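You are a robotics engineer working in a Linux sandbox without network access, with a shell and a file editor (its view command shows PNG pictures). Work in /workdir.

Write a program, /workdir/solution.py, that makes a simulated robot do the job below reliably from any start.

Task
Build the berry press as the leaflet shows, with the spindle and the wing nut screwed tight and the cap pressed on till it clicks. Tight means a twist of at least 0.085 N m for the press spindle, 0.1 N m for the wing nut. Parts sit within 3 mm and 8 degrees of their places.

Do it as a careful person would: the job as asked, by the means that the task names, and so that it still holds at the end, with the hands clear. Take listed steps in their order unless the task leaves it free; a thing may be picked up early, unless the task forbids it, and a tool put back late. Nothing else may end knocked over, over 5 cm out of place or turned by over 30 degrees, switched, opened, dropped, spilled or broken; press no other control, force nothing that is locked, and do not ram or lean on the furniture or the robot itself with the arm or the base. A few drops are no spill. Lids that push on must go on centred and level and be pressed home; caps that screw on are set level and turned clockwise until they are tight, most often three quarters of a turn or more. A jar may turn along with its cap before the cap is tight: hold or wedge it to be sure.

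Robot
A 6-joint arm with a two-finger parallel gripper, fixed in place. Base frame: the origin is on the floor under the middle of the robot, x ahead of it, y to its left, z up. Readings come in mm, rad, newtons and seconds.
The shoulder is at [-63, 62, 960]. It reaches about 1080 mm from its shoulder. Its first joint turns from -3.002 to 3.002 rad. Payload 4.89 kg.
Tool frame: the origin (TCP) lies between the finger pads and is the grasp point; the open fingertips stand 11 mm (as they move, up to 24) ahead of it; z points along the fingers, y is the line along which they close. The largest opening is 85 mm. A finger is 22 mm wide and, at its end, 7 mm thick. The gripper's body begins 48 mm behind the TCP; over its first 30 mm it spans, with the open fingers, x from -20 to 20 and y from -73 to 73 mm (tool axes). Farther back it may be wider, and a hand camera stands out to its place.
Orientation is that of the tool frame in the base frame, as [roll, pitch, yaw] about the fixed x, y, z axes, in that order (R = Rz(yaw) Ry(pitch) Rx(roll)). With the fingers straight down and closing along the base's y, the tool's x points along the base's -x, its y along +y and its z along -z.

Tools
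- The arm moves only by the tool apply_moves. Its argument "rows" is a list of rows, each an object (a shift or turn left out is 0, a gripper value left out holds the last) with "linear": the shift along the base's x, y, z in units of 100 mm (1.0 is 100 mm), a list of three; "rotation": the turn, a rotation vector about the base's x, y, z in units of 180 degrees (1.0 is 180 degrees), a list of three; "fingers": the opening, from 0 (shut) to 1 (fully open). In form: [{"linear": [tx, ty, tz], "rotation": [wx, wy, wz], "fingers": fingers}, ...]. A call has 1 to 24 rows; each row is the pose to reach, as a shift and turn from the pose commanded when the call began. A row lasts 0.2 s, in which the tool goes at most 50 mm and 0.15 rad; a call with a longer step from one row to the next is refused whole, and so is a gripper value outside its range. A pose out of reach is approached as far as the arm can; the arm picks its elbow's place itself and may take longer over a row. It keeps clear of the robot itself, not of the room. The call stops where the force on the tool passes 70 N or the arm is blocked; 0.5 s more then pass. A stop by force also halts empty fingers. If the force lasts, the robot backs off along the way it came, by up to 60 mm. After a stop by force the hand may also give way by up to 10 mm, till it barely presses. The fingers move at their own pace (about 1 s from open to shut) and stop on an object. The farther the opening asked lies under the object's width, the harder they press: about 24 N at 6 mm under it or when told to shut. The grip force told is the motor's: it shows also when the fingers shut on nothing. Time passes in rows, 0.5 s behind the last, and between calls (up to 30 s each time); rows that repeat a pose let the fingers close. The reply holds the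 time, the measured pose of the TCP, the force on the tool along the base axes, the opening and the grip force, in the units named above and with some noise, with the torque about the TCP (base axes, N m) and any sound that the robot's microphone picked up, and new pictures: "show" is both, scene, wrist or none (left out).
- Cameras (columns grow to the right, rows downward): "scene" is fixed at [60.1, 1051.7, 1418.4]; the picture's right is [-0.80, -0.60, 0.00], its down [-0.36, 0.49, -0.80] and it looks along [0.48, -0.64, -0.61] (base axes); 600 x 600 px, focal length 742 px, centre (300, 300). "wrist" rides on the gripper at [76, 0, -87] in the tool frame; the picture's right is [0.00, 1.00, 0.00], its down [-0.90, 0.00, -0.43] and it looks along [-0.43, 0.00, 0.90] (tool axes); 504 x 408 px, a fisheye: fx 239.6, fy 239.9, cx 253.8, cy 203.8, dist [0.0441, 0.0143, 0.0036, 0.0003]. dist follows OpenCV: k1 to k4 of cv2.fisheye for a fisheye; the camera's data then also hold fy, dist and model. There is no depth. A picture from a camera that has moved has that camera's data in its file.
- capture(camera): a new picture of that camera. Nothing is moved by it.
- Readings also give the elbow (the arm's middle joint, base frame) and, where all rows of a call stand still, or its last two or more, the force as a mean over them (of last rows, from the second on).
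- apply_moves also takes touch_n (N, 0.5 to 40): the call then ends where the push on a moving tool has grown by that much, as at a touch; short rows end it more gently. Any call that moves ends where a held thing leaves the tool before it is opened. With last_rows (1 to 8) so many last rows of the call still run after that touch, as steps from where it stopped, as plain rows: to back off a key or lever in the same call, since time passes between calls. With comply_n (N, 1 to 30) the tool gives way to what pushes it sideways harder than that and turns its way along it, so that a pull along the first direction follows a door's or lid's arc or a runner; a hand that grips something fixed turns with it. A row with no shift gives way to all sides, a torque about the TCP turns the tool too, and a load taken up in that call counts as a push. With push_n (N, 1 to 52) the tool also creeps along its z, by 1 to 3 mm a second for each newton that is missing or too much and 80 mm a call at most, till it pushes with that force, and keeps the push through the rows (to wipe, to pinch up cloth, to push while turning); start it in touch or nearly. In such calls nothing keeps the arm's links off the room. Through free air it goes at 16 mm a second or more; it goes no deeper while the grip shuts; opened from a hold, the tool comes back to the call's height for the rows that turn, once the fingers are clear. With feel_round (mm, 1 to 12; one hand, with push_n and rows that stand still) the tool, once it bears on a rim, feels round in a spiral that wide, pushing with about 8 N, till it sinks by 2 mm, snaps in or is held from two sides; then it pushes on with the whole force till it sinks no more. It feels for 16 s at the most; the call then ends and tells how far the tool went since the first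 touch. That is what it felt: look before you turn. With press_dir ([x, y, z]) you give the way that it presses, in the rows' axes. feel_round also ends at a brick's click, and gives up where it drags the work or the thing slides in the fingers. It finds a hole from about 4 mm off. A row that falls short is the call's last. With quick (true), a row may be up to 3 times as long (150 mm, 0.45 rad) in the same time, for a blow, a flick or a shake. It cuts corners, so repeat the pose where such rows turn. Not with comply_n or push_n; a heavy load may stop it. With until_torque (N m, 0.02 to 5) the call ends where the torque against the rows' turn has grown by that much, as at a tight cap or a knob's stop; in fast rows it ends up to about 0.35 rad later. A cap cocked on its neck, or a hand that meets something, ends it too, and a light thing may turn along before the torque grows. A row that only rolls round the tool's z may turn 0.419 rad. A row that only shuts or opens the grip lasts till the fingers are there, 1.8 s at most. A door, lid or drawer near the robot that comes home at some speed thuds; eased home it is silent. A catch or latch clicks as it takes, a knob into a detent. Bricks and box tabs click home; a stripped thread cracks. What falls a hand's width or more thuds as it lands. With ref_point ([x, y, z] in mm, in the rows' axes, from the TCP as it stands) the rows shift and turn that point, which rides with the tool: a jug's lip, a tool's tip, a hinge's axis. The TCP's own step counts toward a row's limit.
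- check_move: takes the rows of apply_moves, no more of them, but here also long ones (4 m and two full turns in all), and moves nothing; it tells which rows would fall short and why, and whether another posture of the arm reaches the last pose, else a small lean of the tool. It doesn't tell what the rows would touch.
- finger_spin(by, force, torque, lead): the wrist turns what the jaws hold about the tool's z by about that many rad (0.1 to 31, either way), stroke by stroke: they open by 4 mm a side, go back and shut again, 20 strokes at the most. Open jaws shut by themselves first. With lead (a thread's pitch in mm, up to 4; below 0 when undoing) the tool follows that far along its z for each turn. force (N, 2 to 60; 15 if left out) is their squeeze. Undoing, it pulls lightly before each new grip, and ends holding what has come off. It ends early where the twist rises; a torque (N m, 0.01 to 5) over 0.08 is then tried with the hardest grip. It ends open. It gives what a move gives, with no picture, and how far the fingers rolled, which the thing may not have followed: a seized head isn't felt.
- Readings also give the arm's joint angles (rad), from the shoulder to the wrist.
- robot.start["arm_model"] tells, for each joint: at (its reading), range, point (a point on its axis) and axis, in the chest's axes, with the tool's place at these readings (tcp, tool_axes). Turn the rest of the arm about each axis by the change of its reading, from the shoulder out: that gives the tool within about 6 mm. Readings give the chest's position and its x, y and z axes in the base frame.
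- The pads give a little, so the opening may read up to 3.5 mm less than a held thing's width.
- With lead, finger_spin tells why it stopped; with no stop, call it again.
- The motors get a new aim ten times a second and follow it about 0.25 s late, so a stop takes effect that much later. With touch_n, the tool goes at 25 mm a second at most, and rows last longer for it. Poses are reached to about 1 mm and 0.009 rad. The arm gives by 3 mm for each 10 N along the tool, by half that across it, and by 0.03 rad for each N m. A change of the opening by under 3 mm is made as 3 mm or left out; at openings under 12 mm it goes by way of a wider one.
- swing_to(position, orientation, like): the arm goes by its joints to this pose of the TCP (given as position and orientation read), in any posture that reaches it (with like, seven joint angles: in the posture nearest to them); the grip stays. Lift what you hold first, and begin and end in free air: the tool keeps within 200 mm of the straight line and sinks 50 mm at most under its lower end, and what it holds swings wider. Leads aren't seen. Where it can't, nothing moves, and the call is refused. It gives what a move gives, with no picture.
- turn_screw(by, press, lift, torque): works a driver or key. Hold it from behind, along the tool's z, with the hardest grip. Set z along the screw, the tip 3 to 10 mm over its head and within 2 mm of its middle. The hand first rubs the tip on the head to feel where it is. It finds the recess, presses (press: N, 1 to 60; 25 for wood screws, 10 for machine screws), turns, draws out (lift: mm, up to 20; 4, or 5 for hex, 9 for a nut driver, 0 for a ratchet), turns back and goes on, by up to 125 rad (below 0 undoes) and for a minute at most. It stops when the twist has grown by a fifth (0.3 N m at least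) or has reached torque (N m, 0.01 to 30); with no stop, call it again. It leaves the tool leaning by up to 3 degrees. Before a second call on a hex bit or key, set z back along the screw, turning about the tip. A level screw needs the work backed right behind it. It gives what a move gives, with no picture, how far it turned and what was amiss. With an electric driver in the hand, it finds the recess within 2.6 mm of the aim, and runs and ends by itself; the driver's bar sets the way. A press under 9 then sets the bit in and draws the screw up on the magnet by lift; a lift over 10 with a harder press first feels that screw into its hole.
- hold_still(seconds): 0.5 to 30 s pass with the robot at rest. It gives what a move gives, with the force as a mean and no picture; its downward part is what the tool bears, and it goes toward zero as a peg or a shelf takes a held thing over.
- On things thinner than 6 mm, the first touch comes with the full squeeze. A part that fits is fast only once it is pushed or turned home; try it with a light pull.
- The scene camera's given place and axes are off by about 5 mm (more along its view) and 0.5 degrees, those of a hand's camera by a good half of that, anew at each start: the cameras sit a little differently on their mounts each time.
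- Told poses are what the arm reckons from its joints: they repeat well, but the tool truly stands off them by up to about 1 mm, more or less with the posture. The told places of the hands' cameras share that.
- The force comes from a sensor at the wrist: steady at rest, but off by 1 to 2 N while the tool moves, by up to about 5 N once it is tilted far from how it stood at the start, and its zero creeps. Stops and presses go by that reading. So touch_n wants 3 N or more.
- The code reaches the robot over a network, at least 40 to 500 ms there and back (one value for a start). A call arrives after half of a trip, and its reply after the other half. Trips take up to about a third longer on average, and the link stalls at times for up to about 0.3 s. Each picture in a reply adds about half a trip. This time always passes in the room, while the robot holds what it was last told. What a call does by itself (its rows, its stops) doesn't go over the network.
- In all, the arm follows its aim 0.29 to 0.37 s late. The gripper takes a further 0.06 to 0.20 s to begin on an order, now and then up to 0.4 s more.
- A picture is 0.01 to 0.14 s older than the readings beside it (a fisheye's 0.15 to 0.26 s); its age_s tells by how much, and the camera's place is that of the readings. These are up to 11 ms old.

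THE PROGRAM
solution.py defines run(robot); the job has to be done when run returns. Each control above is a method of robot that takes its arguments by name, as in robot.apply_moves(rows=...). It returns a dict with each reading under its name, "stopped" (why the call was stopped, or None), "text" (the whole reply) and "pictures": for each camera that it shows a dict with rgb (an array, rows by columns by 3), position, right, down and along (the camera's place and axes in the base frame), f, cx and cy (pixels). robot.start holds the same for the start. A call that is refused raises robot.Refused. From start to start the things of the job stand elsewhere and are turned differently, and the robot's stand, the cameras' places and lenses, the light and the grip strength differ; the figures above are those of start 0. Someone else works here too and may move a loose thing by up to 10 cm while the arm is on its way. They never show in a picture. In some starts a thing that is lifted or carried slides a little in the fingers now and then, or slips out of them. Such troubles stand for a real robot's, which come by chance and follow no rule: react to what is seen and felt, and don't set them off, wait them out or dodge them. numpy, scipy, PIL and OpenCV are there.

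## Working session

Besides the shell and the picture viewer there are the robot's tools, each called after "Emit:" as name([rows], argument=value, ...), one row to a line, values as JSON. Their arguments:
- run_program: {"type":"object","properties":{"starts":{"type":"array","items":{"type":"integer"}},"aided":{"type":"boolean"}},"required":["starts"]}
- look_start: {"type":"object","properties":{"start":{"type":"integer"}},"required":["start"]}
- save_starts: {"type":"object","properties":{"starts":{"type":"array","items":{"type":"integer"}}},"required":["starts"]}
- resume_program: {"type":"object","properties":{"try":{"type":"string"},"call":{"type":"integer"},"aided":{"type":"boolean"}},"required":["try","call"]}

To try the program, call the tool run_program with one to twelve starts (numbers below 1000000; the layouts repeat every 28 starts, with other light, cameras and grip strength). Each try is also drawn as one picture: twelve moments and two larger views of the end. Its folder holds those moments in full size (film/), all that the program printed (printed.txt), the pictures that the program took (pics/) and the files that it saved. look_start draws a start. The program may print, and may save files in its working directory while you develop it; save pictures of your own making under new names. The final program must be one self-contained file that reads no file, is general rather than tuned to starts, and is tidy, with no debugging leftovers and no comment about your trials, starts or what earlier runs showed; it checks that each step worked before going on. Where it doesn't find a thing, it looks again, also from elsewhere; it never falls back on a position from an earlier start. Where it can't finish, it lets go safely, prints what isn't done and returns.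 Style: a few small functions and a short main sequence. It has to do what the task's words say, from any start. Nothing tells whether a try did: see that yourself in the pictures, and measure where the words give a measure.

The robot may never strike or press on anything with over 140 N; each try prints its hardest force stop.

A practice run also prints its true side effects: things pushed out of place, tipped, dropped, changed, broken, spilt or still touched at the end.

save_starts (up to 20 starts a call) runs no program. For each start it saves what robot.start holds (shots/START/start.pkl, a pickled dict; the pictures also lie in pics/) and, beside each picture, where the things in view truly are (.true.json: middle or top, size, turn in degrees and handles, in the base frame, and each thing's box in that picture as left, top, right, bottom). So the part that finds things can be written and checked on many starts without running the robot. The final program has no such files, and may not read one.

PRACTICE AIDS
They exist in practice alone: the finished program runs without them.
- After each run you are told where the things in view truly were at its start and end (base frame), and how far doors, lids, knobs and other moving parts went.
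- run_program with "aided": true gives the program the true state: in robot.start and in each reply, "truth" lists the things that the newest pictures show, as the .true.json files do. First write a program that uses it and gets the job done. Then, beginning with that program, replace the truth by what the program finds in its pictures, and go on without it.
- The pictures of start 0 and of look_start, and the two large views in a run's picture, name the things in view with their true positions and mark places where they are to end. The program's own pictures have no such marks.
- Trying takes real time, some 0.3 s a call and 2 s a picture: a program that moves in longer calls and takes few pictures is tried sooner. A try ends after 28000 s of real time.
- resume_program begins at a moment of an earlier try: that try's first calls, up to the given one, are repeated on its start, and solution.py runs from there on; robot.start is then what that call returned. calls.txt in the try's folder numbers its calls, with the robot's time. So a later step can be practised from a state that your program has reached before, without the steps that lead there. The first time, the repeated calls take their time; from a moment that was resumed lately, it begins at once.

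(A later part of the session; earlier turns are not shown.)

View /workdir/w/a.png

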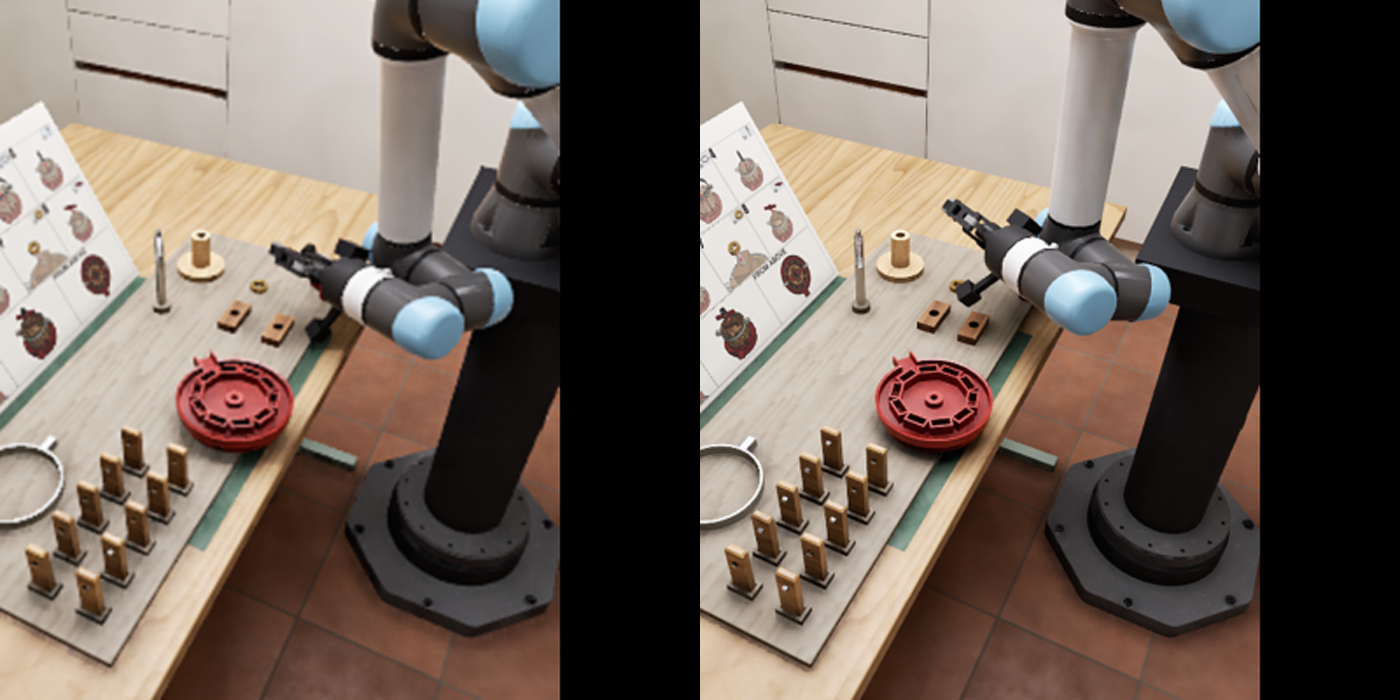

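```bash
cd /workdir && wc -l src/* && cat mk.sh && cat src/1_geometry.py src/4_arm.py
```

```text
  129 src/1_geometry.py
  158 src/2_parts.py
  322 src/3_vision.py
  113 src/4_arm.py
  211 src/5_bench.py
  337 src/6_build.py
 1270 total
#!/bin/bash
cd /workdir; cat src/[0-9]*.py > solution.py; [ "$1" = final ] || cat w/trace.py $1 >> solution.py; python3 -m pyflakes solution.py 2>/dev/null; python3 -c "import ast;ast.parse(open('/workdir/solution.py').read())"; wc -l solution.py
"""Builds the berry press: parts are found by fitting their edges to the wrist camera's pictures."""
from dataclasses import dataclass
from functools import cached_property, lru_cache
from itertools import islice, product

import cv2
import numpy as np
from numpy.linalg import inv, norm
from scipy.spatial.transform import Rotation

PI = np.pi
UP = np.array([0.0, 0.0, 1.0])


# ---------------------------------------------------------------- geometry (mm, rad, 4 x 4 poses)

def frame(at=(0, 0, 0), turn=(0, 0, 0)):
    pose = np.eye(4)
    pose[:3, :3], pose[:3, 3] = Rotation.from_rotvec(turn).as_matrix(), at
    return pose


def spin(angle):
    return frame(turn=angle * UP)


def shifted(pose, by):
    return frame(by) @ pose


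def raised(pose, height):
    return shifted(pose, height * UP)


def apply(pose, points):
    return np.asarray(points) @ pose[:3, :3].T + pose[:3, 3]


def turn_of(pose):
    return Rotation.from_matrix(pose[:3, :3]).as_rotvec()


def wrap(angle, period=2 * PI):
    return (angle + period / 2) % period - period / 2


def lean_of(axis):
    """The rotation vector that takes the vertical to this axis."""
    about = np.cross(UP, axis)
    return about / max(norm(about), 1e-9) * np.arctan2(norm(about), axis[2])


def yaw_of(pose):
    return turn_of(frame(turn=-lean_of(pose[:3, 2])) @ pose)[2]


def ring(radius):
    angles = np.linspace(0, 2 * PI, int(16 + radius), endpoint=False)
    return radius / np.cos(angles[1] / 2) * np.c_[np.cos(angles), np.sin(angles)]


def oblong(x0, x1, y0, y1, yaw=0.0):
    return np.array([(x0, y0), (x1, y0), (x1, y1), (x0, y1)]) @ spin(yaw)[:2, :2].T


class Prism:
    """A convex outline, perhaps with a hole, drawn out from z0 to z1."""

    def __init__(self, outline, z0, z1, hole=None, top_only=False):
        self.outline, self.z0, self.z1, self.inner, self.top_only = outline, z0, z1, hole, top_only
        self.normals, self.offsets = self.sides(outline)
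        self.hole = None if hole is None else self.sides(hole)
        self.spacing = np.clip(np.ptp(outline, axis=0).max() / 12, 2.5, 15)
        rims = [(np.c_[o, np.full(len(o), z)]) for o in (outline, hole) if o is not None
                for z in ([z1] if top_only else [z0, z1])]
        self.rims = np.vstack([self.along(a, b) for rim in rims for a, b in zip(rim, np.roll(rim, -1, 0))])

    def placed(self, pose):
        """The same solid at an upright pose."""
        outline, hole = (o if o is None else o @ pose[:2, :2].T + pose[:2, 3] for o in (self.outline, self.inner))
        return Prism(outline, self.z0 + pose[2, 3], self.z1 + pose[2, 3], hole, self.top_only)

    @staticmethod
    def sides(outline):
        step = np.roll(outline, -1, 0) - outline
        normals = np.c_[step[:, 1], -step[:, 0]] / norm(step, axis=1)[:, None]
        return normals, (normals * outline).sum(1)

    def along(self, a, b):
        count = max(1, round(norm(b - a) / self.spacing))
        points = a + (b - a) * (np.arange(count)[:, None] + 0.5) / count
        return np.c_[points, np.tile((b - a) / norm(b - a), (count, 1))]

    def uprights(self, corners):
        return [self.along(np.r_[corner, self.z0], np.r_[corner, self.z1]) for corner in corners]

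    def edges(self, eye):
        """Points and directions of the edges and the silhouette."""
        facing = self.normals @ eye[:2] > self.offsets
        sharp = (facing != np.roll(facing, 1)) | (len(facing) == 4)
        return np.vstack([self.rims] + self.uprights([] if self.top_only else self.outline[sharp]))

    def hides(self, points, eye, slack=0.2):
        ray = eye - points
        rate = np.c_[ray[:, :2] @ self.normals.T, ray[:, 2], -ray[:, 2]] + 1e-9
        reach = -(self.excess(points) + slack) / rate
        enter = np.where(rate < 0, reach, 0).max(1).clip(0)
        leave = np.where(rate > 0, reach, 1).min(1).clip(None, 1)
        if self.hole is None:
            return enter < leave
        walls = [((points + ray * t[:, None])[:, :2] @ self.hole[0].T - self.hole[1]).max(1) for t in (enter, leave)]
        return (enter < leave) & (np.maximum(*walls) > slack)

    def excess(self, points):
        return np.c_[points[:, :2] @ self.normals.T - self.offsets, points[:, 2] - self.z1, self.z0 - points[:, 2]]

    def distance(self, points):
        outside = self.excess(points).max(1)
        if self.hole is None:
            return outside
        return np.maximum(outside, (self.hole[1] - points[:, :2] @ self.hole[0].T).min(1))


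def tube(radius, bore, z0, z1, **options):
    return Prism(ring(radius), z0, z1, ring(bore) if bore else None, **options)


def box(x0, x1, half_width, z0, z1, **options):
    return Prism(oblong(x0, x1, -half_width, half_width), z0, z1, **options)


# ---------------------------------------------------------------- the arm

DOWN = frame(turn=(0, PI, 0))
SHOULDER = np.array([60.0, 0.0, 960.0])     # on the first joint's axis


class Trouble(Exception):
    """A step did not work out, but may be tried again."""


class Stuck(Exception):
    """The job can't go on."""


def tool(at, yaw, lean=(0, 0, 0)):
    return frame(at, lean) @ spin(yaw) @ DOWN


def bearing(point):
    """The way that the arm faces when its wrist is over this point."""
    x, y = point[:2] - SHOULDER[:2]
    return np.arctan2(y, x) - np.arcsin(min(133.3 / np.hypot(x, y), 1))


def wrist_of(pose):
    """The wrist's pose for a pose of the tool: x along its middle joint's axis, y along its first's."""
    centre = pose[:3, 3] - 242 * pose[:3, 2]
    level = frame(centre, bearing(centre) * UP)
    return level @ frame(turn=(0, np.arctan2(-level[:3, 0] @ pose[:3, 2], -pose[2, 2]), 0))


def strain(pose):
    """A cost under 4 for poses that the arm reaches with ease, rising steeply toward its limits."""
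    wrist = wrist_of(pose)
    reach = apply(wrist, (-99.7, -133.3, 0)) - SHOULDER
    nearest = 175 + 0.7 * max(-reach[2], 0)     # below the shoulder, the robot's body is in the forearm's way
    roll = abs(np.arctan2(wrist[:3, 0] @ pose[:3, 1], -wrist[:3, 0] @ pose[:3, 0]))
    return max(norm(reach) - 793, nearest - norm(reach), 0) ** 2 + 2e3 * max(roll - 2.6, 0) + roll


def between(start, goal, step=45, turn=0.135):
    """Evenly spaced poses up to the goal; the hand rolls the way that its last joint allows."""
    ends = []
    for pose in (start, goal):
        facing = bearing(pose[:3, 3])
        ends.append(np.r_[pose[:3, 3], facing + wrap(yaw_of(pose @ DOWN) - facing), lean_of(-pose[:3, 2])])
    change = ends[1] - ends[0]
    count = int(np.ceil(max(norm(change[:3]) / step, norm(change[3:]) / turn, 1)))
    return [tool(q[:3], q[3], q[4:]) for q in np.linspace(*ends, count + 1)[1:]]


def viewpoint(point, offset, roll=0):
    """A pose from which the point lies at this offset in the tool's axes, leaning outward if it is far."""
    poses = [tool(point, bearing(point)) @ frame(turn=(0, -lean, 0)) @ spin(roll) @ frame(-np.array(offset))
             for lean in np.arange(0, 0.8, 0.1)]
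    return min(poses, key=lambda pose: strain(pose) + 50 * (1 + pose[2, 2]))


class Arm:
    """The robot, moved by poses in the base frame."""

    def __init__(self, robot):
        self.robot, self.mount, self.clicked = robot, np.eye(4), False
        self.read(robot.start)
        self.aim = self.pose

    def read(self, reply):
        self.reply, self.opening = reply, reply["opening"]
        self.pose = frame(reply["position"], Rotation.from_euler("xyz", reply["orientation"]).as_rotvec())
        self.clicked |= any(sound in str(reply.get("heard")) for sound in ("snap", "click"))

    def call(self, control, **arguments):
        """Runs a control that moves the tool as it sees fit."""
        self.read(getattr(self.robot, control)(**arguments))
        self.aim = self.pose

    def follow(self, path, opening=None, **options):
        """Runs along the poses; tells whether it came to their end."""
        fingers = {} if opening is None else {"fingers": min(opening, 85) / 85}
        for first in range(0, len(path), 24):
            poses = path[first:first + 24]
            rows = [dict(linear=list((pose[:3, 3] - self.aim[:3, 3]) / 100),
                         rotation=list(turn_of(pose @ inv(self.aim)) / PI), **fingers) for pose in poses]
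            self.call("apply_moves", rows=rows, **options)
            miss = inv(poses[-1]) @ self.pose
            shift, turn = norm(miss[:3, 3]), norm(turn_of(miss))
            if self.reply["stopped"]:
                return False
            if shift < 1.5 and turn < 0.02:
                self.aim = poses[-1] @ frame(miss[:3, 3] / 2, turn_of(miss) / 2)
            elif first + 24 < len(path) and (shift > 30 or turn > 0.1):
                return False
        return True

    def move(self, goal, opening=None, step=45, turn=0.135, **options):
        return self.follow(between(self.aim, goal, step, turn) + [goal], opening, **options)

    def feel_to(self, goal):
        """Moves gently till the goal or a touch; tells how far above the goal it is then."""
        self.move(goal, step=3.5, touch_n=4)
        return self.pose[2, 3] - goal[2, 3]

    def press(self, force, **options):
        self.call("apply_moves", rows=[{}] * 8, push_n=force, **options)

    def set_fingers(self, opening):
        self.follow([self.aim], opening)

    def view(self):
        picture = self.robot.capture(camera="wrist")["pictures"]["wrist"]
        return View(picture, Thing(gripper(round(self.opening)), self.pose), self.mount)
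```

```bash
cd /workdir && cat src/2_parts.py src/5_bench.py
```

```text
# ---------------------------------------------------------------- the kit (origins: middle of the underside)

TABLE_TOP, BOARD_TOP = 740.0, 750.0
AWKWARD = 200       # the cost from which a grip only serves to move a part to a better place


@dataclass(frozen=True)
class Hold:
    """Where the fingertips go on a part, the width between them, and the yaws of the tool that fit there."""
    tips: tuple
    width: float
    yaws: tuple = (0, PI)
    cost: float = 0.0
    leans: tuple = (0, -0.2, 0.2, -0.4, 0.4)


@dataclass(eq=False)
class Kind:
    name: str
    solids: list
    period: float = 0.0             # the turn about z after which it looks the same; 0 if it is round
    holds: tuple = ()
    leans: tuple = ()               # tilts at which it may rest against the board's edge
    holder: Prism = None            # what it stands in on the board
    rests: tuple = (0,)             # tilts about its y at which it can rest: upright, on its side, upside down
    waist: float = 0.0              # the height at which it is taken to be turned up

    @cached_property
    def points(self):
        boxes = [solid for solid in self.solids if len(solid.outline) == 4]
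        corners = [np.insert(solid.outline, 2, z, 1) for solid in boxes for z in (solid.z0, solid.z1)]
        edges = [solid.rims for solid in self.solids] + [edge for solid in boxes for edge in solid.uprights(solid.outline)]
        return np.vstack(corners + [edge[:, :3] for edge in edges])

    @cached_property
    def radius(self):
        return norm(self.points, axis=1).max()

    @cached_property
    def height(self):
        return self.points[:, 2].max()


@dataclass(eq=False)
class Thing:
    kind: Kind
    pose: np.ndarray
    score: float = 1.0              # how much of its outline the pictures showed; 0 once its place is in doubt

    @property
    def at(self):
        return self.pose[:3, 3]

    @property
    def points(self):
        return apply(self.pose, self.kind.points)

    @property
    def middle(self):
        return apply(self.pose, self.kind.height / 2 * UP)

    @property
    def bottom(self):
        return min(self.points[:, 2].min(), self.at[2])

    @property
    def slant(self):
        return np.arccos(self.pose[2, 2].clip(-1, 1))

    @property
    def tilt(self):
        return min(self.kind.rests, key=lambda rest: abs(rest - self.slant))

    @property
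    def lies(self):
        return 0 < self.tilt < PI

    @property
    def heading(self):
        x, y = self.pose[:2, 2] if self.lies else (self.pose[1, 1], -self.pose[0, 1])
        return np.arctan2(y, x)

    @property
    def has_heading(self):
        return self.kind.period > 0 or self.lies


ANY_YAW = tuple(np.arange(12) * PI / 6)
SOCKETS = [Prism(oblong(41, 55.7, -13.8, 13.8, k * PI / 5), 24, 39, oblong(43.2, 53.5, -11.6, 11.6, k * PI / 5),
                 top_only=True) for k in range(10)]
SPOUT = [Prism(oblong(x - 1.3, x + 1.3, -93.5, -74), 20, 33.7, top_only=True) for x in (-12.7, 12.7)]
PAN = Kind("pan", [tube(74.3, 70.7, 0, 34, top_only=True), tube(11.4, 5, 20, 34, top_only=True)] + SPOUT + SOCKETS, 2 * PI)
STAVE = Kind("stave", [box(-4.5, 4.5, 11, 0, 68), box(-2.5, 2.5, 9, 68, 70, top_only=True),
                       box(-8.5, 8.5, 2.5, 48, 53, top_only=True)], PI,
             (Hold((0, 0, 56), 22, cost=5), Hold((0, 0, 56), 9, (PI / 2, -PI / 2))),
             holder=box(-9, 9, 16, 0, 8, top_only=True), rests=(0, 1.49), waist=60)
HOOP = Kind("hoop", [tube(58, 55, 0, 14), box(57, 80, 6, 0, 14), box(-80, -57, 6, 0, 14)], PI,
            (Hold((71, 0, 2), 12, (0,)), Hold((-71, 0, 2), 12, (PI,)),       # with the camera over the ring, if it can be
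             Hold((71, 0, 2), 12, (PI,), 80), Hold((-71, 0, 2), 12, (0,), 80)))
SPINDLE = Kind("spindle", [tube(4, 0, 0, 12), tube(7, 0, 12, 130), tube(4, 0, 130, 139)], 0,
               (Hold((0, 0, 88), 14, ANY_YAW, leans=(0,)),), holder=tube(14, 0, 0, 12))
PLATE = Kind("plate", [tube(38.5, 0, 0, 12), tube(15, 7.5, 12, 66)], 0, (Hold((0, 0, 52), 29.5, ANY_YAW, leans=(0,)),), (0.16,))
BLOCK = Kind("block", [Prism(oblong(-30, 30, -14, 14), 0, 14, ring(7.6))], PI,
             (Hold((0, 0, 2), 28), Hold((0, 0, 2), 60, (PI / 2, -PI / 2), 100)))
WASHER = Kind("washer", [tube(14, 7.6, 0, 8)], 0, (Hold((0, 0, 1.5), 27.5, ANY_YAW),), (0.45, 0.75))
NUT = Kind("wing nut", [tube(13, 7.6, 0, 16), box(12, 41, 3.5, 4, 15), box(-41, -12, 3.5, 4, 15)], PI,
           tuple(Hold((0, 0, z), 26, cost=cost, leans=(0,)) for z, cost in ((2, 0), (5, 30), (11.5, AWKWARD))),
           rests=(0, PI), waist=6)
CAP = Kind("cap", [tube(10.5, 0, 0, 18.5)], 0, (Hold((0, 0, 6), 21.6, ANY_YAW),), rests=(0, PI / 2, PI), waist=9.25)
KIT = {HOOP: 1}, {SPINDLE: 1}, {PLATE: 1}, {STAVE: 10}, {BLOCK: 2}, {NUT: 1, CAP: 1, WASHER: 1}     # lookalikes together

TABLE = Thing(Kind("table", [box(0, 1400, 1400, -40, 0, top_only=True)]), frame(TABLE_TOP * UP))
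BOARD = Kind("board", [box(-143.5, 143.5, 368, -40, 10, top_only=True)], PI)
LEAFLET = Kind("leaflet", [box(0.47 * z - 125, 125, 250, z, z + 25) for z in range(0, 250, 25)])


def fingertips(opening):
    """How far the fingertips stand ahead of the TCP."""
    return np.interp(opening, [0, 20, 40, 60, 85], [24, 23.7, 22, 19, 11])


@lru_cache
def gripper(opening):
    tip, inner = fingertips(opening), opening / 2
    halves = [(11, inner, inner + 8, tip - 22, tip), (11, inner, inner + 15, tip - 40, tip - 22),
              (14, inner + 2, inner + 34, tip - 60, tip - 38), (19, inner + 2, max(inner + 30, 64), -70, tip - 58)]
    fingers = [Prism(oblong(-x, x, y0, y1, yaw), z0, z1) for x, y0, y1, z0, z1 in halves for yaw in (0, PI)]
    return Kind("gripper", fingers + [box(-20, 20, 45, -80, -48), box(-58, 50, 45, -290, -80)])


CAMERA = Kind("camera", [box(45, 98, 16, -115, -83)])
WRIST = Kind("wrist", [Prism(oblong(-150, 0, -190, 55), -50, 50)])


def gap(a, b, enough):
    """About the least distance between two things, if it is under enough."""
    least = enough
    for p, q in ((a, b), (b, a)):
        points, (low, high) = apply(inv(q.pose), p.points), (q.kind.points.min(0), q.kind.points.max(0))
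        points = points[((points > (*low[:2] - enough, -np.inf)) & (points < high + enough)).all(1)]
        if len(points):
            least = min(least, *(solid.distance(points).min() for solid in q.kind.solids))
    return least


def apart(kind, pose, other):
    """How far any point of a part moves from one pose to the other."""
    return norm(apply(pose - other, kind.points), axis=1).max()


def overlap(a, b):
    """Whether the middle of one thing lies on the other, as seen from above."""
    def covers(thing, solid, place):
        height = apply(thing.pose, (solid.z0 + solid.z1) / 2 * UP)[2]
        return solid.distance(apply(inv(thing.pose), [(*place[:2], height)])) < (2 if a.lies or b.lies else 8)
    return any(covers(p, solid, q.middle) for p, q in ((a, b), (b, a)) for solid in p.kind.solids)


# ---------------------------------------------------------------- the bench

WORK_AREA = (200, -100), (790, 1000)
SURVEYS = ([(400, y) for y in range(850, 0, -160)] + [(560, y) for y in range(110, 800, 160)],
           [(600, y) for y in range(830, 0, -160)] + [(360, y) for y in range(110, 950, 160)])
SLACK = 14      # how much wider than a part the fingers open
SLIDE = 28      # how far a part may slide down in the fingers


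@dataclass(eq=False)
class Load(Thing):
    """The part in the hand, with its pose in the tool's frame."""
    width: float = 0.0
    taken_at: np.ndarray = None     # the tool's pose when it was taken


def on_board(pose):
    return frame((*pose[:2, 3], BOARD_TOP), yaw_of(pose) * UP)


class Bench:
    """What is known of the things on the bench, and the ways to move and look among them."""

    def __init__(self, robot):
        self.arm = Arm(robot)
        self.board = self.leaflet = self.load = None
        self.pan = None     # with all that has been built into it
        self.loose = []
        self.holders = []   # the parts with holders, as they stood at first
        self.tried = []     # the tool's poses for the grips so far

    def things(self, but=None):
        return [thing for thing in [self.pan] + self.loose if thing not in (None, but)]

    def build_in(self, part, seat):
        self.loose.remove(part)
        self.pan.kind = Kind(PAN.name, self.pan.kind.solids + [solid.placed(seat) for solid in part.kind.solids], PAN.period)

    def carried(self, pose):
        return [Thing(self.load.kind, pose @ self.load.pose)] if self.load else []

    def unload(self, pose):
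        """Counts the part in the hand as loose again, to be looked for where this pose of the tool puts it."""
        self.loose += self.carried(pose)
        self.load = None

    def gaps(self, pose, opening, enough, but=None):
        """The room between the hand, with its load, and each thing."""
        hand = [Thing(gripper(round(opening)), pose), Thing(CAMERA, pose), Thing(WRIST, wrist_of(pose))] + self.carried(pose)
        around = filter(None, [TABLE, self.board, self.leaflet] + self.things(but))
        return np.array([min(gap(part, thing, enough) for part in hand) for thing in around])

    def free_place(self, part):
        """A place on the board, near the part, with room round it."""
        places = apply(self.board.pose, [(x, y, 10) for x in range(-100, 51, 25) for y in range(-325, 326, 25)])
        taken = np.vstack([thing.points for thing in self.things(but=part) + self.holders])
        return min(places, key=lambda place: norm(place - part.at) - 9 * min(norm(taken - place, axis=1).min(), 90))

    def standing_places(self, part):
        """Poses at which a part can be stood: the nearest empty holders if it needs one, else a free place."""
        empty = [holder.pose for holder in self.holders if holder.kind is part.kind
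                 and not any(overlap(holder, thing) for thing in self.things(but=part))]
        return sorted(empty, key=lambda pose: norm(pose[:3, 3] - SHOULDER))[:3] or [frame(self.free_place(part))]

    def is_sunk(self, thing):
        """Whether a fit has put a thing into the table or the board."""
        foot = (*thing.middle[:2], thing.bottom + 3)
        return any(top.kind.solids[0].distance(apply(inv(top.pose), [foot])) < -2 for top in (TABLE, self.board))

    def headroom(self, pose, opening, room):
        """How far the hand has to go up from this pose to have that much room."""
        return next((lift for lift in range(0, 200, 10) if self.gaps(raised(pose, lift), opening, room).min() >= room), 200)

    def rise(self):
        arm = self.arm
        arm.move(raised(arm.aim, self.headroom(arm.aim, arm.opening, 15)), step=20)

    def travel(self, goal, opening=None, near_enough=8):
        """Goes to the goal over whatever stands in the way. A load is carried low and gently."""
        arm = self.arm
        path = [arm.aim] + between(arm.aim, goal, 40, 0.4)
        if self.load:
            path[1:-1] = [raised(pose, min(arm.aim[2, 3], goal[2, 3]) - pose[2, 3]) for pose in path[1:-1]]
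        heights = np.array([pose[2, 3] for pose in path])
        for k, pose in enumerate(path[1:-1], 1):
            if lift := self.headroom(pose, max(opening or 0, arm.opening), SLIDE + 4 if self.load else 18):
                heights[k - 1:k + 2] = heights[k - 1:k + 2].clip(pose[2, 3] + lift)
        heights = np.minimum(np.maximum.accumulate(heights), np.maximum.accumulate(heights[::-1])[::-1])
        path = [raised(pose, height - pose[2, 3]) for pose, height in zip(path, heights)]
        corners = [arm.aim, path[0]] + path + [path[-1], goal]
        rows = [pose for start, end in zip(corners, corners[1:]) for pose in between(start, end, 20 if self.load else 45)]
        arrived = arm.follow(rows, opening)
        self.check_load()
        if not arrived or norm(arm.pose[:3, 3] - goal[:3, 3]) > near_enough:
            raise Trouble(f"the arm stopped on its way ({arm.reply['stopped']})")

    def check_load(self):
        if self.load and self.arm.opening < self.load.width - 5:
            self.unload(self.load.taken_at)
            raise Trouble(f"the {self.loose[-1].kind.name} slipped out of the fingers")

    def back_off(self):
        """After a mishap: lets go of what isn't being carried, and gets clear."""
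        if not self.load:
            self.arm.set_fingers(self.arm.opening + SLACK)
        self.rise()

    def view_from(self, pose):
        self.travel(raised(pose, self.headroom(pose, 85, 25)), None if self.load else 85, 80)
        return self.arm.view()

    def close_views(self, thing):
        points = thing.points
        middle, height = (points.min(0) + points.max(0)) / 2, np.ptp(points[:, 2])
        poses = [viewpoint(middle, (20, side, 65 + height / 2)) for side in (-45, 45)]
        return [self.view_from(pose) for pose in sorted(poses, key=lambda pose: norm(pose[:3, 3] - self.arm.aim[:3, 3]))]

    def side_views(self, part):
        """Slanting pictures from across its heading, or of its ends if it lies, as far as the arm reaches."""
        roll = wrap(bearing(part.at) - part.heading + PI / 2 * part.lies, PI)
        poses = [viewpoint(part.middle, (40, side, 40), roll) for side in (-120, 120)]
        return [self.view_from(pose) for pose in poses if strain(pose) < min(map(strain, poses)) + 50]

    def survey(self, places):
        return [self.view_from(viewpoint(np.array([x, y, BOARD_TOP]), (35, 0, 215))) for x, y in places]

    def find_pan(self, sweep):
        """Looks at the pan from all round, which also tells how the camera sits on its mount."""
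        guess = sweep.candidates(PAN, resting_poses(PAN), 1, [self.leaflet])[0]
        stations = (40, 155, 2.4, 0), (20, 165, 0.8, 0), (-15, 155, 0, 0.5), (60, 155, -0.8, 0), (0, 155, -2.4, 0)
        poses = [frame(guess.at, (bearing(guess.at) + yaw) * UP) @ frame((ahead, 0, height), (0, -lean, 0)) @ DOWN
                 for ahead, height, yaw, lean in stations]
        pan = calibrate([self.view_from(pose) for pose in poses], guess)
        return pan if pan.score > SURE else None

    def find_board(self, sweep):
        poses = [frame((0, 0, TABLE_TOP), turn * UP) for turn in np.radians(np.arange(-5, 5.1, 0.5))]
        self.board = best(fit(sweep.views, guess, (3, 3, 0, 0, 0, 1), (), 2) for guess in sweep.candidates(BOARD, poses, 6))
        self.leaflet = Thing(LEAFLET, self.board.pose @ frame((273, 0, 0)))

    def search(self, sweep, wanted, but=None):
        """The likeliest places for so many parts of each wanted kind, clear of the board and the other things."""
        others = [self.leaflet] + [thing for thing in self.things(but) if thing.score > SEEN]
        ways = [(kind, tilt) for kind in wanted for tilt in kind.rests if tilt < PI and (but or not (tilt and kind.holder))]
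        guesses = [Thing(kind, guess.pose) for kind, tilt in ways for guess in sweep.candidates(
            kind if tilt else in_holder(kind), resting_poses(kind, tilt), 3 * wanted[kind] + 4, others)]
        fits = [fit_resting(nearest_views(sweep.views, guess), guess, others) for guess in guesses]
        found, missing = [], dict(wanted)
        for thing in sorted(fits, key=lambda thing: -thing.score):
            if missing[thing.kind] and not self.is_sunk(thing) and not any(overlap(thing, other) for other in others + found):
                found.append(thing)
                missing[thing.kind] -= 1
        return found

    def take_stock(self):
        """Finds the board, the pan and the parts; looks a second time, from elsewhere, if any is in doubt."""
        views = []
        for places in SURVEYS:
            views += self.survey(places)
            if not self.pan:
                sweep = Sweep(views, *WORK_AREA)
                self.find_board(sweep)
                self.pan = self.find_pan(sweep)
            sweep, self.loose = Sweep(views, *WORK_AREA), []
            self.find_board(sweep)
            for wanted in KIT:
                self.loose += self.search(sweep, wanted)
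            self.holders = [Thing(part.kind, part.pose) for part in self.loose if part.kind.holder]
            if self.pan and sum(part.score > SURE for part in self.loose) == sum(sum(wanted.values()) for wanted in KIT):
                return
        if not self.pan:
            raise Stuck("the pan was not found")

    def measure(self, thing, guess):
        """Measures a thing from close by, if two pictures in a row show it near the guess."""
        views = self.close_views(guess)
        others = self.things(but=thing) + self.carried(self.arm.pose)
        found = fit_pan(views, guess, others) if thing is self.pan else fit_resting(views, guess, others, close=True)
        weakest = min(rated([view], found, others).score for view in views)
        if found.score < SURE or weakest < 0.45 * found.score or self.is_sunk(found):
            return False
        if thing.kind is NUT:
            found = orient_nut(self.side_views(found), found, others)
        elif thing.kind is CAP:
            found = orient_cap(self.side_views(found) if found.lies else views, found)
        thing.pose, thing.score = found.pose, found.score
        return True

    def locate(self, thing):
        """Measures where a thing is now; if it isn't there, looks round the place and then everywhere."""
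        if thing.score > 0 and self.measure(thing, thing):
            return
        middle = thing.at[:2]
        nearby = middle + [(-60, -70), (40, 0), (-60, 70), (0, 90)], (middle - 150, middle + 150)
        for places, area in (nearby, *((places, WORK_AREA) for places in SURVEYS)):
            for guess in self.search(Sweep(self.survey(places), *area), {thing.kind: 3}, thing):
                if thing is self.pan:
                    guess.pose = shifted(thing.pose, (guess.at - thing.at) * (1, 1, 0))
                if guess.score > SEEN and self.measure(thing, guess):
                    return
        thing.score = 0
        raise Trouble(f"the {thing.kind.name} was not found")

    def has_stayed(self, thing, view):
        """Whether a new picture shows the thing where it was measured."""
        others = self.things(but=thing) + self.carried(self.arm.pose)
        found = fit([view], thing, (3, 3, 0, 0, 0, 4 * thing.has_heading), others, 6)
        sight = thing.middle - view.camera[:3, 3]
        return found.score > SEEN and norm(np.cross(found.points - thing.points, sight), axis=1).max() < 3 * norm(sight)
```

```bash
cd /workdir && cat src/6_build.py
```

```text
# ---------------------------------------------------------------- picking and placing

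SPINDLE_TWIST, NUT_TWIST = 0.12, 0.18       # N m, with a margin over what the task asks


@dataclass
class Grip:
    """The tool's poses that take a part and set it down, and the width between the fingers."""
    here: np.ndarray
    there: np.ndarray
    width: float
    cost: float


def crowding(bench, part, pose, width):
    """A cost for how near the open hand comes to other things than the part."""
    gaps = bench.gaps(pose, width + SLACK, 10, part)
    return 0.5 * ((10 - gaps) ** 2).sum() + 500 * (0.8 - gaps).clip(0).sum()


def is_awkward(bench, part, grip, margin=0):
    costs = [crowding(bench, part, pose, grip.width + 2 * margin) for pose in (grip.here, raised(grip.there, 10))]
    return grip.cost + strain(grip.here) + sum(costs) > AWKWARD


def easiest_way(seat, period, in_hand):
    """Of the turns at which a part fits its seat, the one that the arm reaches best."""
    ways = [seat @ spin(turn) for turn in np.arange(0, 2 * PI, period or PI / 6)]
    return min(ways, key=lambda way: strain(raised(way @ inv(in_hand), 60)))


def grips_for_seats(part, seats, leans=None):
    """Ways to take an upright part to any of the seats. A tall one that leans is best taken so that it can't swing."""
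    for hold, seat in product(part.kind.holds, seats):
        for yaw, lean in product(hold.yaws, hold.leans if leans is None else leans):
            tips = frame(hold.tips + 11 * abs(np.sin(lean)) * UP, yaw * UP) @ frame(turn=(0, lean, 0))
            grip = tips @ frame(fingertips(hold.width) * UP) @ DOWN
            there = easiest_way(seat, part.kind.period, inv(grip)) @ grip
            swing = abs((part.pose @ spin(yaw))[2, 0]) if part.kind.holder else 0
            yield Grip(part.pose @ grip, there, hold.width, hold.cost + 60 * abs(lean) + 400 * swing)


def grip_that_turns(part, tips, lean, place, turn, width, cost):
    """A grip with the fingertips at a pose, leaning along its x, that sets the part down turned back by so much."""
    tips = raised(tips, max(part.bottom + 1.5 + 11 * abs(np.sin(lean)) - tips[2, 3], 0))
    here = tips @ frame(turn=(0, lean, 0)) @ frame(fingertips(width) * UP) @ DOWN
    turned = frame(turn=(0, -turn, 0)) @ inv(tips)
    after = Thing(part.kind, turned @ part.pose)
    there = place @ shifted(turned, (*-after.middle[:2], -after.bottom)) @ here
    return [Grip(here @ spin(roll), there @ spin(roll), width, cost + 20 * (lean * np.cos(roll) > 0.6)) for roll in (0, PI)]


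def level_hold(part):
    """The hold on a fallen part at which the fingers close level."""
    return min(part.kind.holds, key=lambda hold: round(abs((part.pose @ spin(hold.yaws[0]))[2, 1])))


def grips_for_turning(part, places):
    """Ways to turn a fallen part toward upright, leaning one way to take it and the other to set it down.
    The wing nut can't turn far enough for that: it is set on a wing, past its balance."""
    kind, hold = part.kind, level_hold(part)
    turn = min(part.slant - kind.rests[kind.rests.index(part.tilt) - 1], 2.0)
    for yaw, lean in product([0] if part.lies else hold.yaws, (0.7, 0.87)):
        tips = frame(apply(part.pose, kind.waist * UP), (part.heading + yaw) * UP)
        for place in (place @ spin(way) for place in places for way in (hold.yaws if kind.holder else ANY_YAW)):
            yield from grip_that_turns(part, tips, lean, place, turn, hold.width, norm(turn_of(inv(place) @ tips)))


def grips_for_laying(bench, part):
    """Ways to lay a fallen part on a free place, pointing so that the hand can come at it to turn it."""
    def effort(place):
        hand = place @ frame(20 * UP, (0, 0.8, 0)) @ frame(30 * UP) @ DOWN @ spin(PI)
        return strain(hand) + crowding(bench, part, hand, width)

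    free, width = bench.free_place(part), level_hold(part).width
    place = min((frame(free, yaw * UP) for yaw in ANY_YAW), key=effort)
    holds = (0, -5, 0), (PI / 2, -5, 0) if part.lies else (0, 3.5, 60)
    for (across, height, cost), lean in product(holds, np.arange(-0.6, 0.7, 0.3)):
        tips = frame(part.middle + height * UP, (part.heading + across) * UP)
        yield from grip_that_turns(part, tips, lean, place @ spin(across), 0,
                                   part.kind.height if across else width, cost + 60 * abs(lean))


def choose_grip(bench, part, grips):
    """The grip with most room and ease at both ends of its way, preferring one that has not been tried."""
    def effort(grip):
        at_end = max(strain(grip.there), strain(raised(grip.there, 60)))
        return grip.cost + strain(grip.here) + strain(raised(grip.here, lift)) + at_end

    lift, least, choice = np.ptp(part.points[:, 2]) + 20, np.inf, None
    for cost, grip in sorted(((effort(grip), grip) for grip in grips), key=lambda pair: pair[0]):
        if cost < least:
            cost += sum(crowding(bench, part, pose, grip.width) for pose in (grip.here, grip.there))
            cost += 40 * sum(apart(gripper(0), grip.here, tried) < 15 for tried in bench.tried)
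            least, choice = (cost, grip) if cost < least else (least, choice)
    return choice


def pick(bench, part, grip):
    arm, name, width = bench.arm, part.kind.name, grip.width
    bench.tried.append(grip.here)
    above = grip.here @ frame((apply(inv(grip.here), part.points)[:, 2].min() - fingertips(width) - 12) * UP)
    bench.travel(above, width + SLACK)
    if not bench.has_stayed(part, arm.view()):
        raise Trouble(f"the {name} has moved")
    short = arm.feel_to(grip.here)
    if arm.reply["stopped"]:
        arm.move(raised(arm.pose, 1.5))
    if short < 3:
        arm.set_fingers(0)
    if short >= 3 or abs(arm.opening - width) > 3:
        part.score = 0
        raise Trouble(f"the fingers missed the {name}")
    in_hand = frame((inv(arm.pose) @ grip.here)[:3, 3] * (1, 0, 1)) @ inv(grip.here) @ part.pose
    if not part.has_heading:
        in_hand = in_hand @ spin(np.arctan2(-in_hand[1, 0], in_hand[1, 1]))
    bench.loose.remove(part)
    bench.load = Load(part.kind, in_hand, width=width, taken_at=arm.pose)
    arm.move(raised(grip.here, 20), step=10)
    bench.check_load()


def lower(bench, goal, near_enough=5, at_worst=0):
    """Lowers the held part to the goal; where it catches, pushes gently and then feels round for the way in."""
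    arm, goal = bench.arm, goal.copy()
    for feel in ({}, {"feel_round": 4}, {}, {"feel_round": 6}):
        short = arm.feel_to(raised(goal, -3)) - 3
        bench.check_load()
        if short > 2.5 and arm.reply["stopped"]:
            arm.press(10, press_dir=[0, 0, -1], **feel)
            goal[:2, 3], short = arm.pose[:2, 3], arm.pose[2, 3] - goal[2, 3]
        if short < near_enough:
            break
    bench.check_load()
    if short >= max(near_enough, at_worst):
        raise Trouble(f"the {bench.load.kind.name} did not go in")


def release(bench, width):
    bench.unload(bench.arm.pose)
    bench.arm.set_fingers(width + SLACK)
    bench.rise()


def set_down(bench, pose):
    bench.travel(raised(pose, SLIDE + 12))
    lower(bench, pose, at_worst=SLIDE)
    release(bench, bench.load.width)


def fetch(bench, kind, seat):
    """Takes a part: of those that stand, the farthest. One that has fallen over or is awkward to take
    is first stood on a better place."""
    for _ in range(8):
        parts = [part for part in bench.loose if part.kind is kind]
        if not parts:
            raise Stuck(f"no {kind.name} was found")
        part = max(parts, key=lambda part: (part.score > 0, not part.tilt, norm(part.at - SHOULDER)))
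        bench.locate(part)
        if not part.tilt:
            grip = choose_grip(bench, part, grips_for_seats(part, [bench.pan.pose @ seat]))
            if not is_awkward(bench, part, grip):
                return pick(bench, part, grip)
            grip = choose_grip(bench, part, grips_for_seats(part, bench.standing_places(part), np.arange(-0.6, 0.7, 0.15)))
        elif any(other.score > 0 and not other.tilt for other in parts):
            continue
        else:
            grip = choose_grip(bench, part, grips_for_turning(part, bench.standing_places(part)))
            if is_awkward(bench, part, grip, 3):
                grip = choose_grip(bench, part, grips_for_laying(bench, part))
        pick(bench, part, grip)
        set_down(bench, grip.there)
    raise Stuck(f"the {kind.name} could not be stood up")


def line_up(bench, seat, period):
    """Brings the held part over its seat, sure that the pan is still there; gives the tool's pose that sets it in."""
    for _ in range(4):
        way = easiest_way(bench.pan.pose @ seat, period, bench.load.pose)
        goal, lift = way @ inv(bench.load.pose), bench.pan.points[:, 2].max() + 14 - way[2, 3]
        bench.travel(raised(goal, lift))
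        if bench.has_stayed(bench.pan, bench.arm.view()):
            bench.arm.move(raised(goal, lift - 4))
            return goal
        bench.locate(bench.pan)
    raise Trouble("the pan keeps moving")


def sits_at(bench, part, seat):
    """Looks whether a part that was let go sits at its seat."""
    expected = Thing(part.kind, bench.pan.pose @ seat)
    views, others = bench.close_views(expected), bench.things(but=part)
    if part.kind is NUT:    # its wings may point any way
        expected = best(rated(views, Thing(NUT, expected.pose @ spin(turn)), others) for turn in np.arange(0, PI, 0.05))
    found = fit(views, expected, (1, 1, 5, 2, 2, 8 * part.has_heading), others, 6)
    part.pose, miss = found.pose if found.score > SEEN else on_board(found.pose), inv(expected.pose) @ found.pose
    return found.score > SEEN and norm(miss[:3, 3]) < 3 and norm(turn_of(miss)) < 0.13


# ---------------------------------------------------------------- the steps of the leaflet

def set_on(bench, seat, near_enough=8):
    lower(bench, line_up(bench, seat, bench.load.kind.period), near_enough)
    release(bench, bench.load.width)


def slide_on(bench, seat):
    """For the plate, whose last few millimetres the palm can't follow past the spindle."""
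    set_on(bench, raised(seat, 10))


def start_thread(bench, seat, near_enough=5):
    """Sets the held part on its thread and gives it half a turn, till a light pull shows that it has caught."""
    arm, pan, load = bench.arm, bench.pan, bench.load
    for aside in (0, 0), (1.5, 0), (-1.5, 0), (0, 1.5), (0, -1.5), (3.5, 0), (-3.5, 0), (0, 3.5), (0, -3.5):
        wound_up = bearing(pan.at) + PI / 2 - yaw_of(pan.pose) + yaw_of(DOWN @ load.pose)
        lower(bench, line_up(bench, seat @ frame((*aside, 0), wound_up * UP), 2 * PI), near_enough)
        arm.follow(between(arm.aim, arm.aim @ load.pose @ spin(PI) @ inv(load.pose)), push_n=5)
        came_off = arm.move(raised(arm.pose, 10), step=1.2, touch_n=max(arm.reply["wrist_force"][2], 0) + 6)
        bench.check_load()
        if not came_off:
            return bench.unload(arm.pose)
    raise Trouble(f"the {load.kind.name} did not catch its thread")


def screw_spindle(bench, seat):
    arm, width = bench.arm, bench.load.width
    start_thread(bench, raised(seat, 5.5), SLIDE)
    for _ in range(6):
        arm.call("finger_spin", by=15, force=15, torque=SPINDLE_TWIST, lead=1.0)
        if "torque" in str(arm.reply["stopped"]):
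            return release(bench, width)
        if arm.opening < width - 5:
            break
    raise Stuck("the spindle did not come tight")


def turn_till_tight(arm, goal):
    """Rolls the hand on to the goal; tells whether the nut came tight on the way."""
    at_rest = arm.reply["torque"][2]
    if arm.move(goal, turn=0.39, until_torque=NUT_TWIST):
        return False
    for _ in range(12):     # a fast turn springs back after its stop, so the rest goes in small steps
        arm.follow([arm.aim @ spin(0.1)] * 2)
        if arm.reply["torque"][2] - at_rest > NUT_TWIST:
            return True
    return False


def screw_nut(bench, seat):
    """Half a turn at a time, lifting the open fingers over the wings to go back."""
    arm, load, pan = bench.arm, bench.load, bench.pan
    start_thread(bench, raised(seat, 9.4))
    half_turn = pan.pose @ spin(PI) @ inv(pan.pose)
    home = tool(apply(pan.pose @ seat, [0, 0, 2 + fingertips(load.width)]), bearing(pan.at) + PI / 2)
    for stroke in range(1, 20):
        grip = raised(home, max(9.4 - 0.75 * stroke, 0.75))
        arm.set_fingers(load.width + SLACK)
        arm.move(raised(half_turn @ grip, 30))
        arm.move(raised(grip, 30), turn=0.39)
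        arm.move(grip)
        arm.set_fingers(0)
        if turn_till_tight(arm, raised(half_turn @ grip, -0.75)):
            return release(bench, load.width)
    raise Stuck("the wing nut did not come tight")


def press_cap(bench, seat):
    """Sets the cap on the spindle's tip, then presses it with the shut fingertips till it clicks."""
    arm = bench.arm
    arm.clicked = False
    set_on(bench, raised(seat, 2), 5)
    top = tool(apply(bench.pan.pose @ seat, [0, 0, 18.5 + fingertips(0)]), bearing(bench.pan.at))
    arm.move(raised(top, 20))
    arm.set_fingers(0)
    arm.feel_to(raised(top, -2))
    for force in (15, 30, 42, 52):
        if force <= 30 or not arm.clicked:
            arm.press(force)
    arm.move(raised(arm.pose, 60))
    if not arm.clicked:
        raise Stuck("the cap did not click")


def leaflet_steps():
    """Each part, its seat in the pan's frame and how it is fitted. Every other stave goes in first, to leave room."""
    sockets = [spin(k * PI / 5) @ frame((48.35, 0, 24)) for k in (0, 2, 4, 6, 8, 1, 3, 5, 7, 9)]
    stack = [(HOOP, 78, 0, set_on), (SPINDLE, 24, 0, screw_spindle), (PLATE, 34, 0, slide_on),
             (BLOCK, 100, 0, set_on), (BLOCK, 114, PI / 2, set_on), (WASHER, 128, 0, set_on),
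             (NUT, 136, 0, screw_nut), (CAP, 153, 0, press_cap)]
    return ([(STAVE, seat, set_on) for seat in sockets]
            + [(kind, frame(height * UP, yaw * UP), action) for kind, height, yaw, action in stack])


def install(bench, kind, seat, action):
    """Fetches a part and fits it; after a mishap, tries again with a new grip."""
    for _ in range(8):
        try:
            if bench.load:
                set_down(bench, bench.load.taken_at)
                bench.locate(bench.pan)
            fetch(bench, kind, seat)
            action(bench, seat)
            if sits_at(bench, bench.loose[-1], seat):
                return bench.build_in(bench.loose[-1], seat)
            raise (Trouble if action in (set_on, slide_on) else Stuck)(f"the {kind.name} is not at its seat")
        except Trouble as trouble:
            print(f"Trying again: {trouble}.")
            bench.back_off()
    raise Stuck(f"the {kind.name} could not be fitted")


def let_go(bench):
    """Sets down what the hand still holds: where it was taken, or else right under the hand."""
    try:
        bench.back_off()
        if bench.load:
            set_down(bench, bench.load.taken_at)
    except (Trouble, bench.arm.robot.Refused):
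        if bench.load:
            bench.arm.feel_to(raised(bench.arm.pose, -200))
            release(bench, bench.load.width)


def run(robot):
    bench, steps = Bench(robot), leaflet_steps()
    try:
        bench.take_stock()
        while steps:
            install(bench, *steps[0])
            steps.pop(0)
        print("The press is built.")
    except (Trouble, Stuck, robot.Refused) as reason:
        print(f"Stopped: {reason}. Not done: {', '.join(kind.name for kind, _, _ in steps)}.")
        let_go(bench)
```

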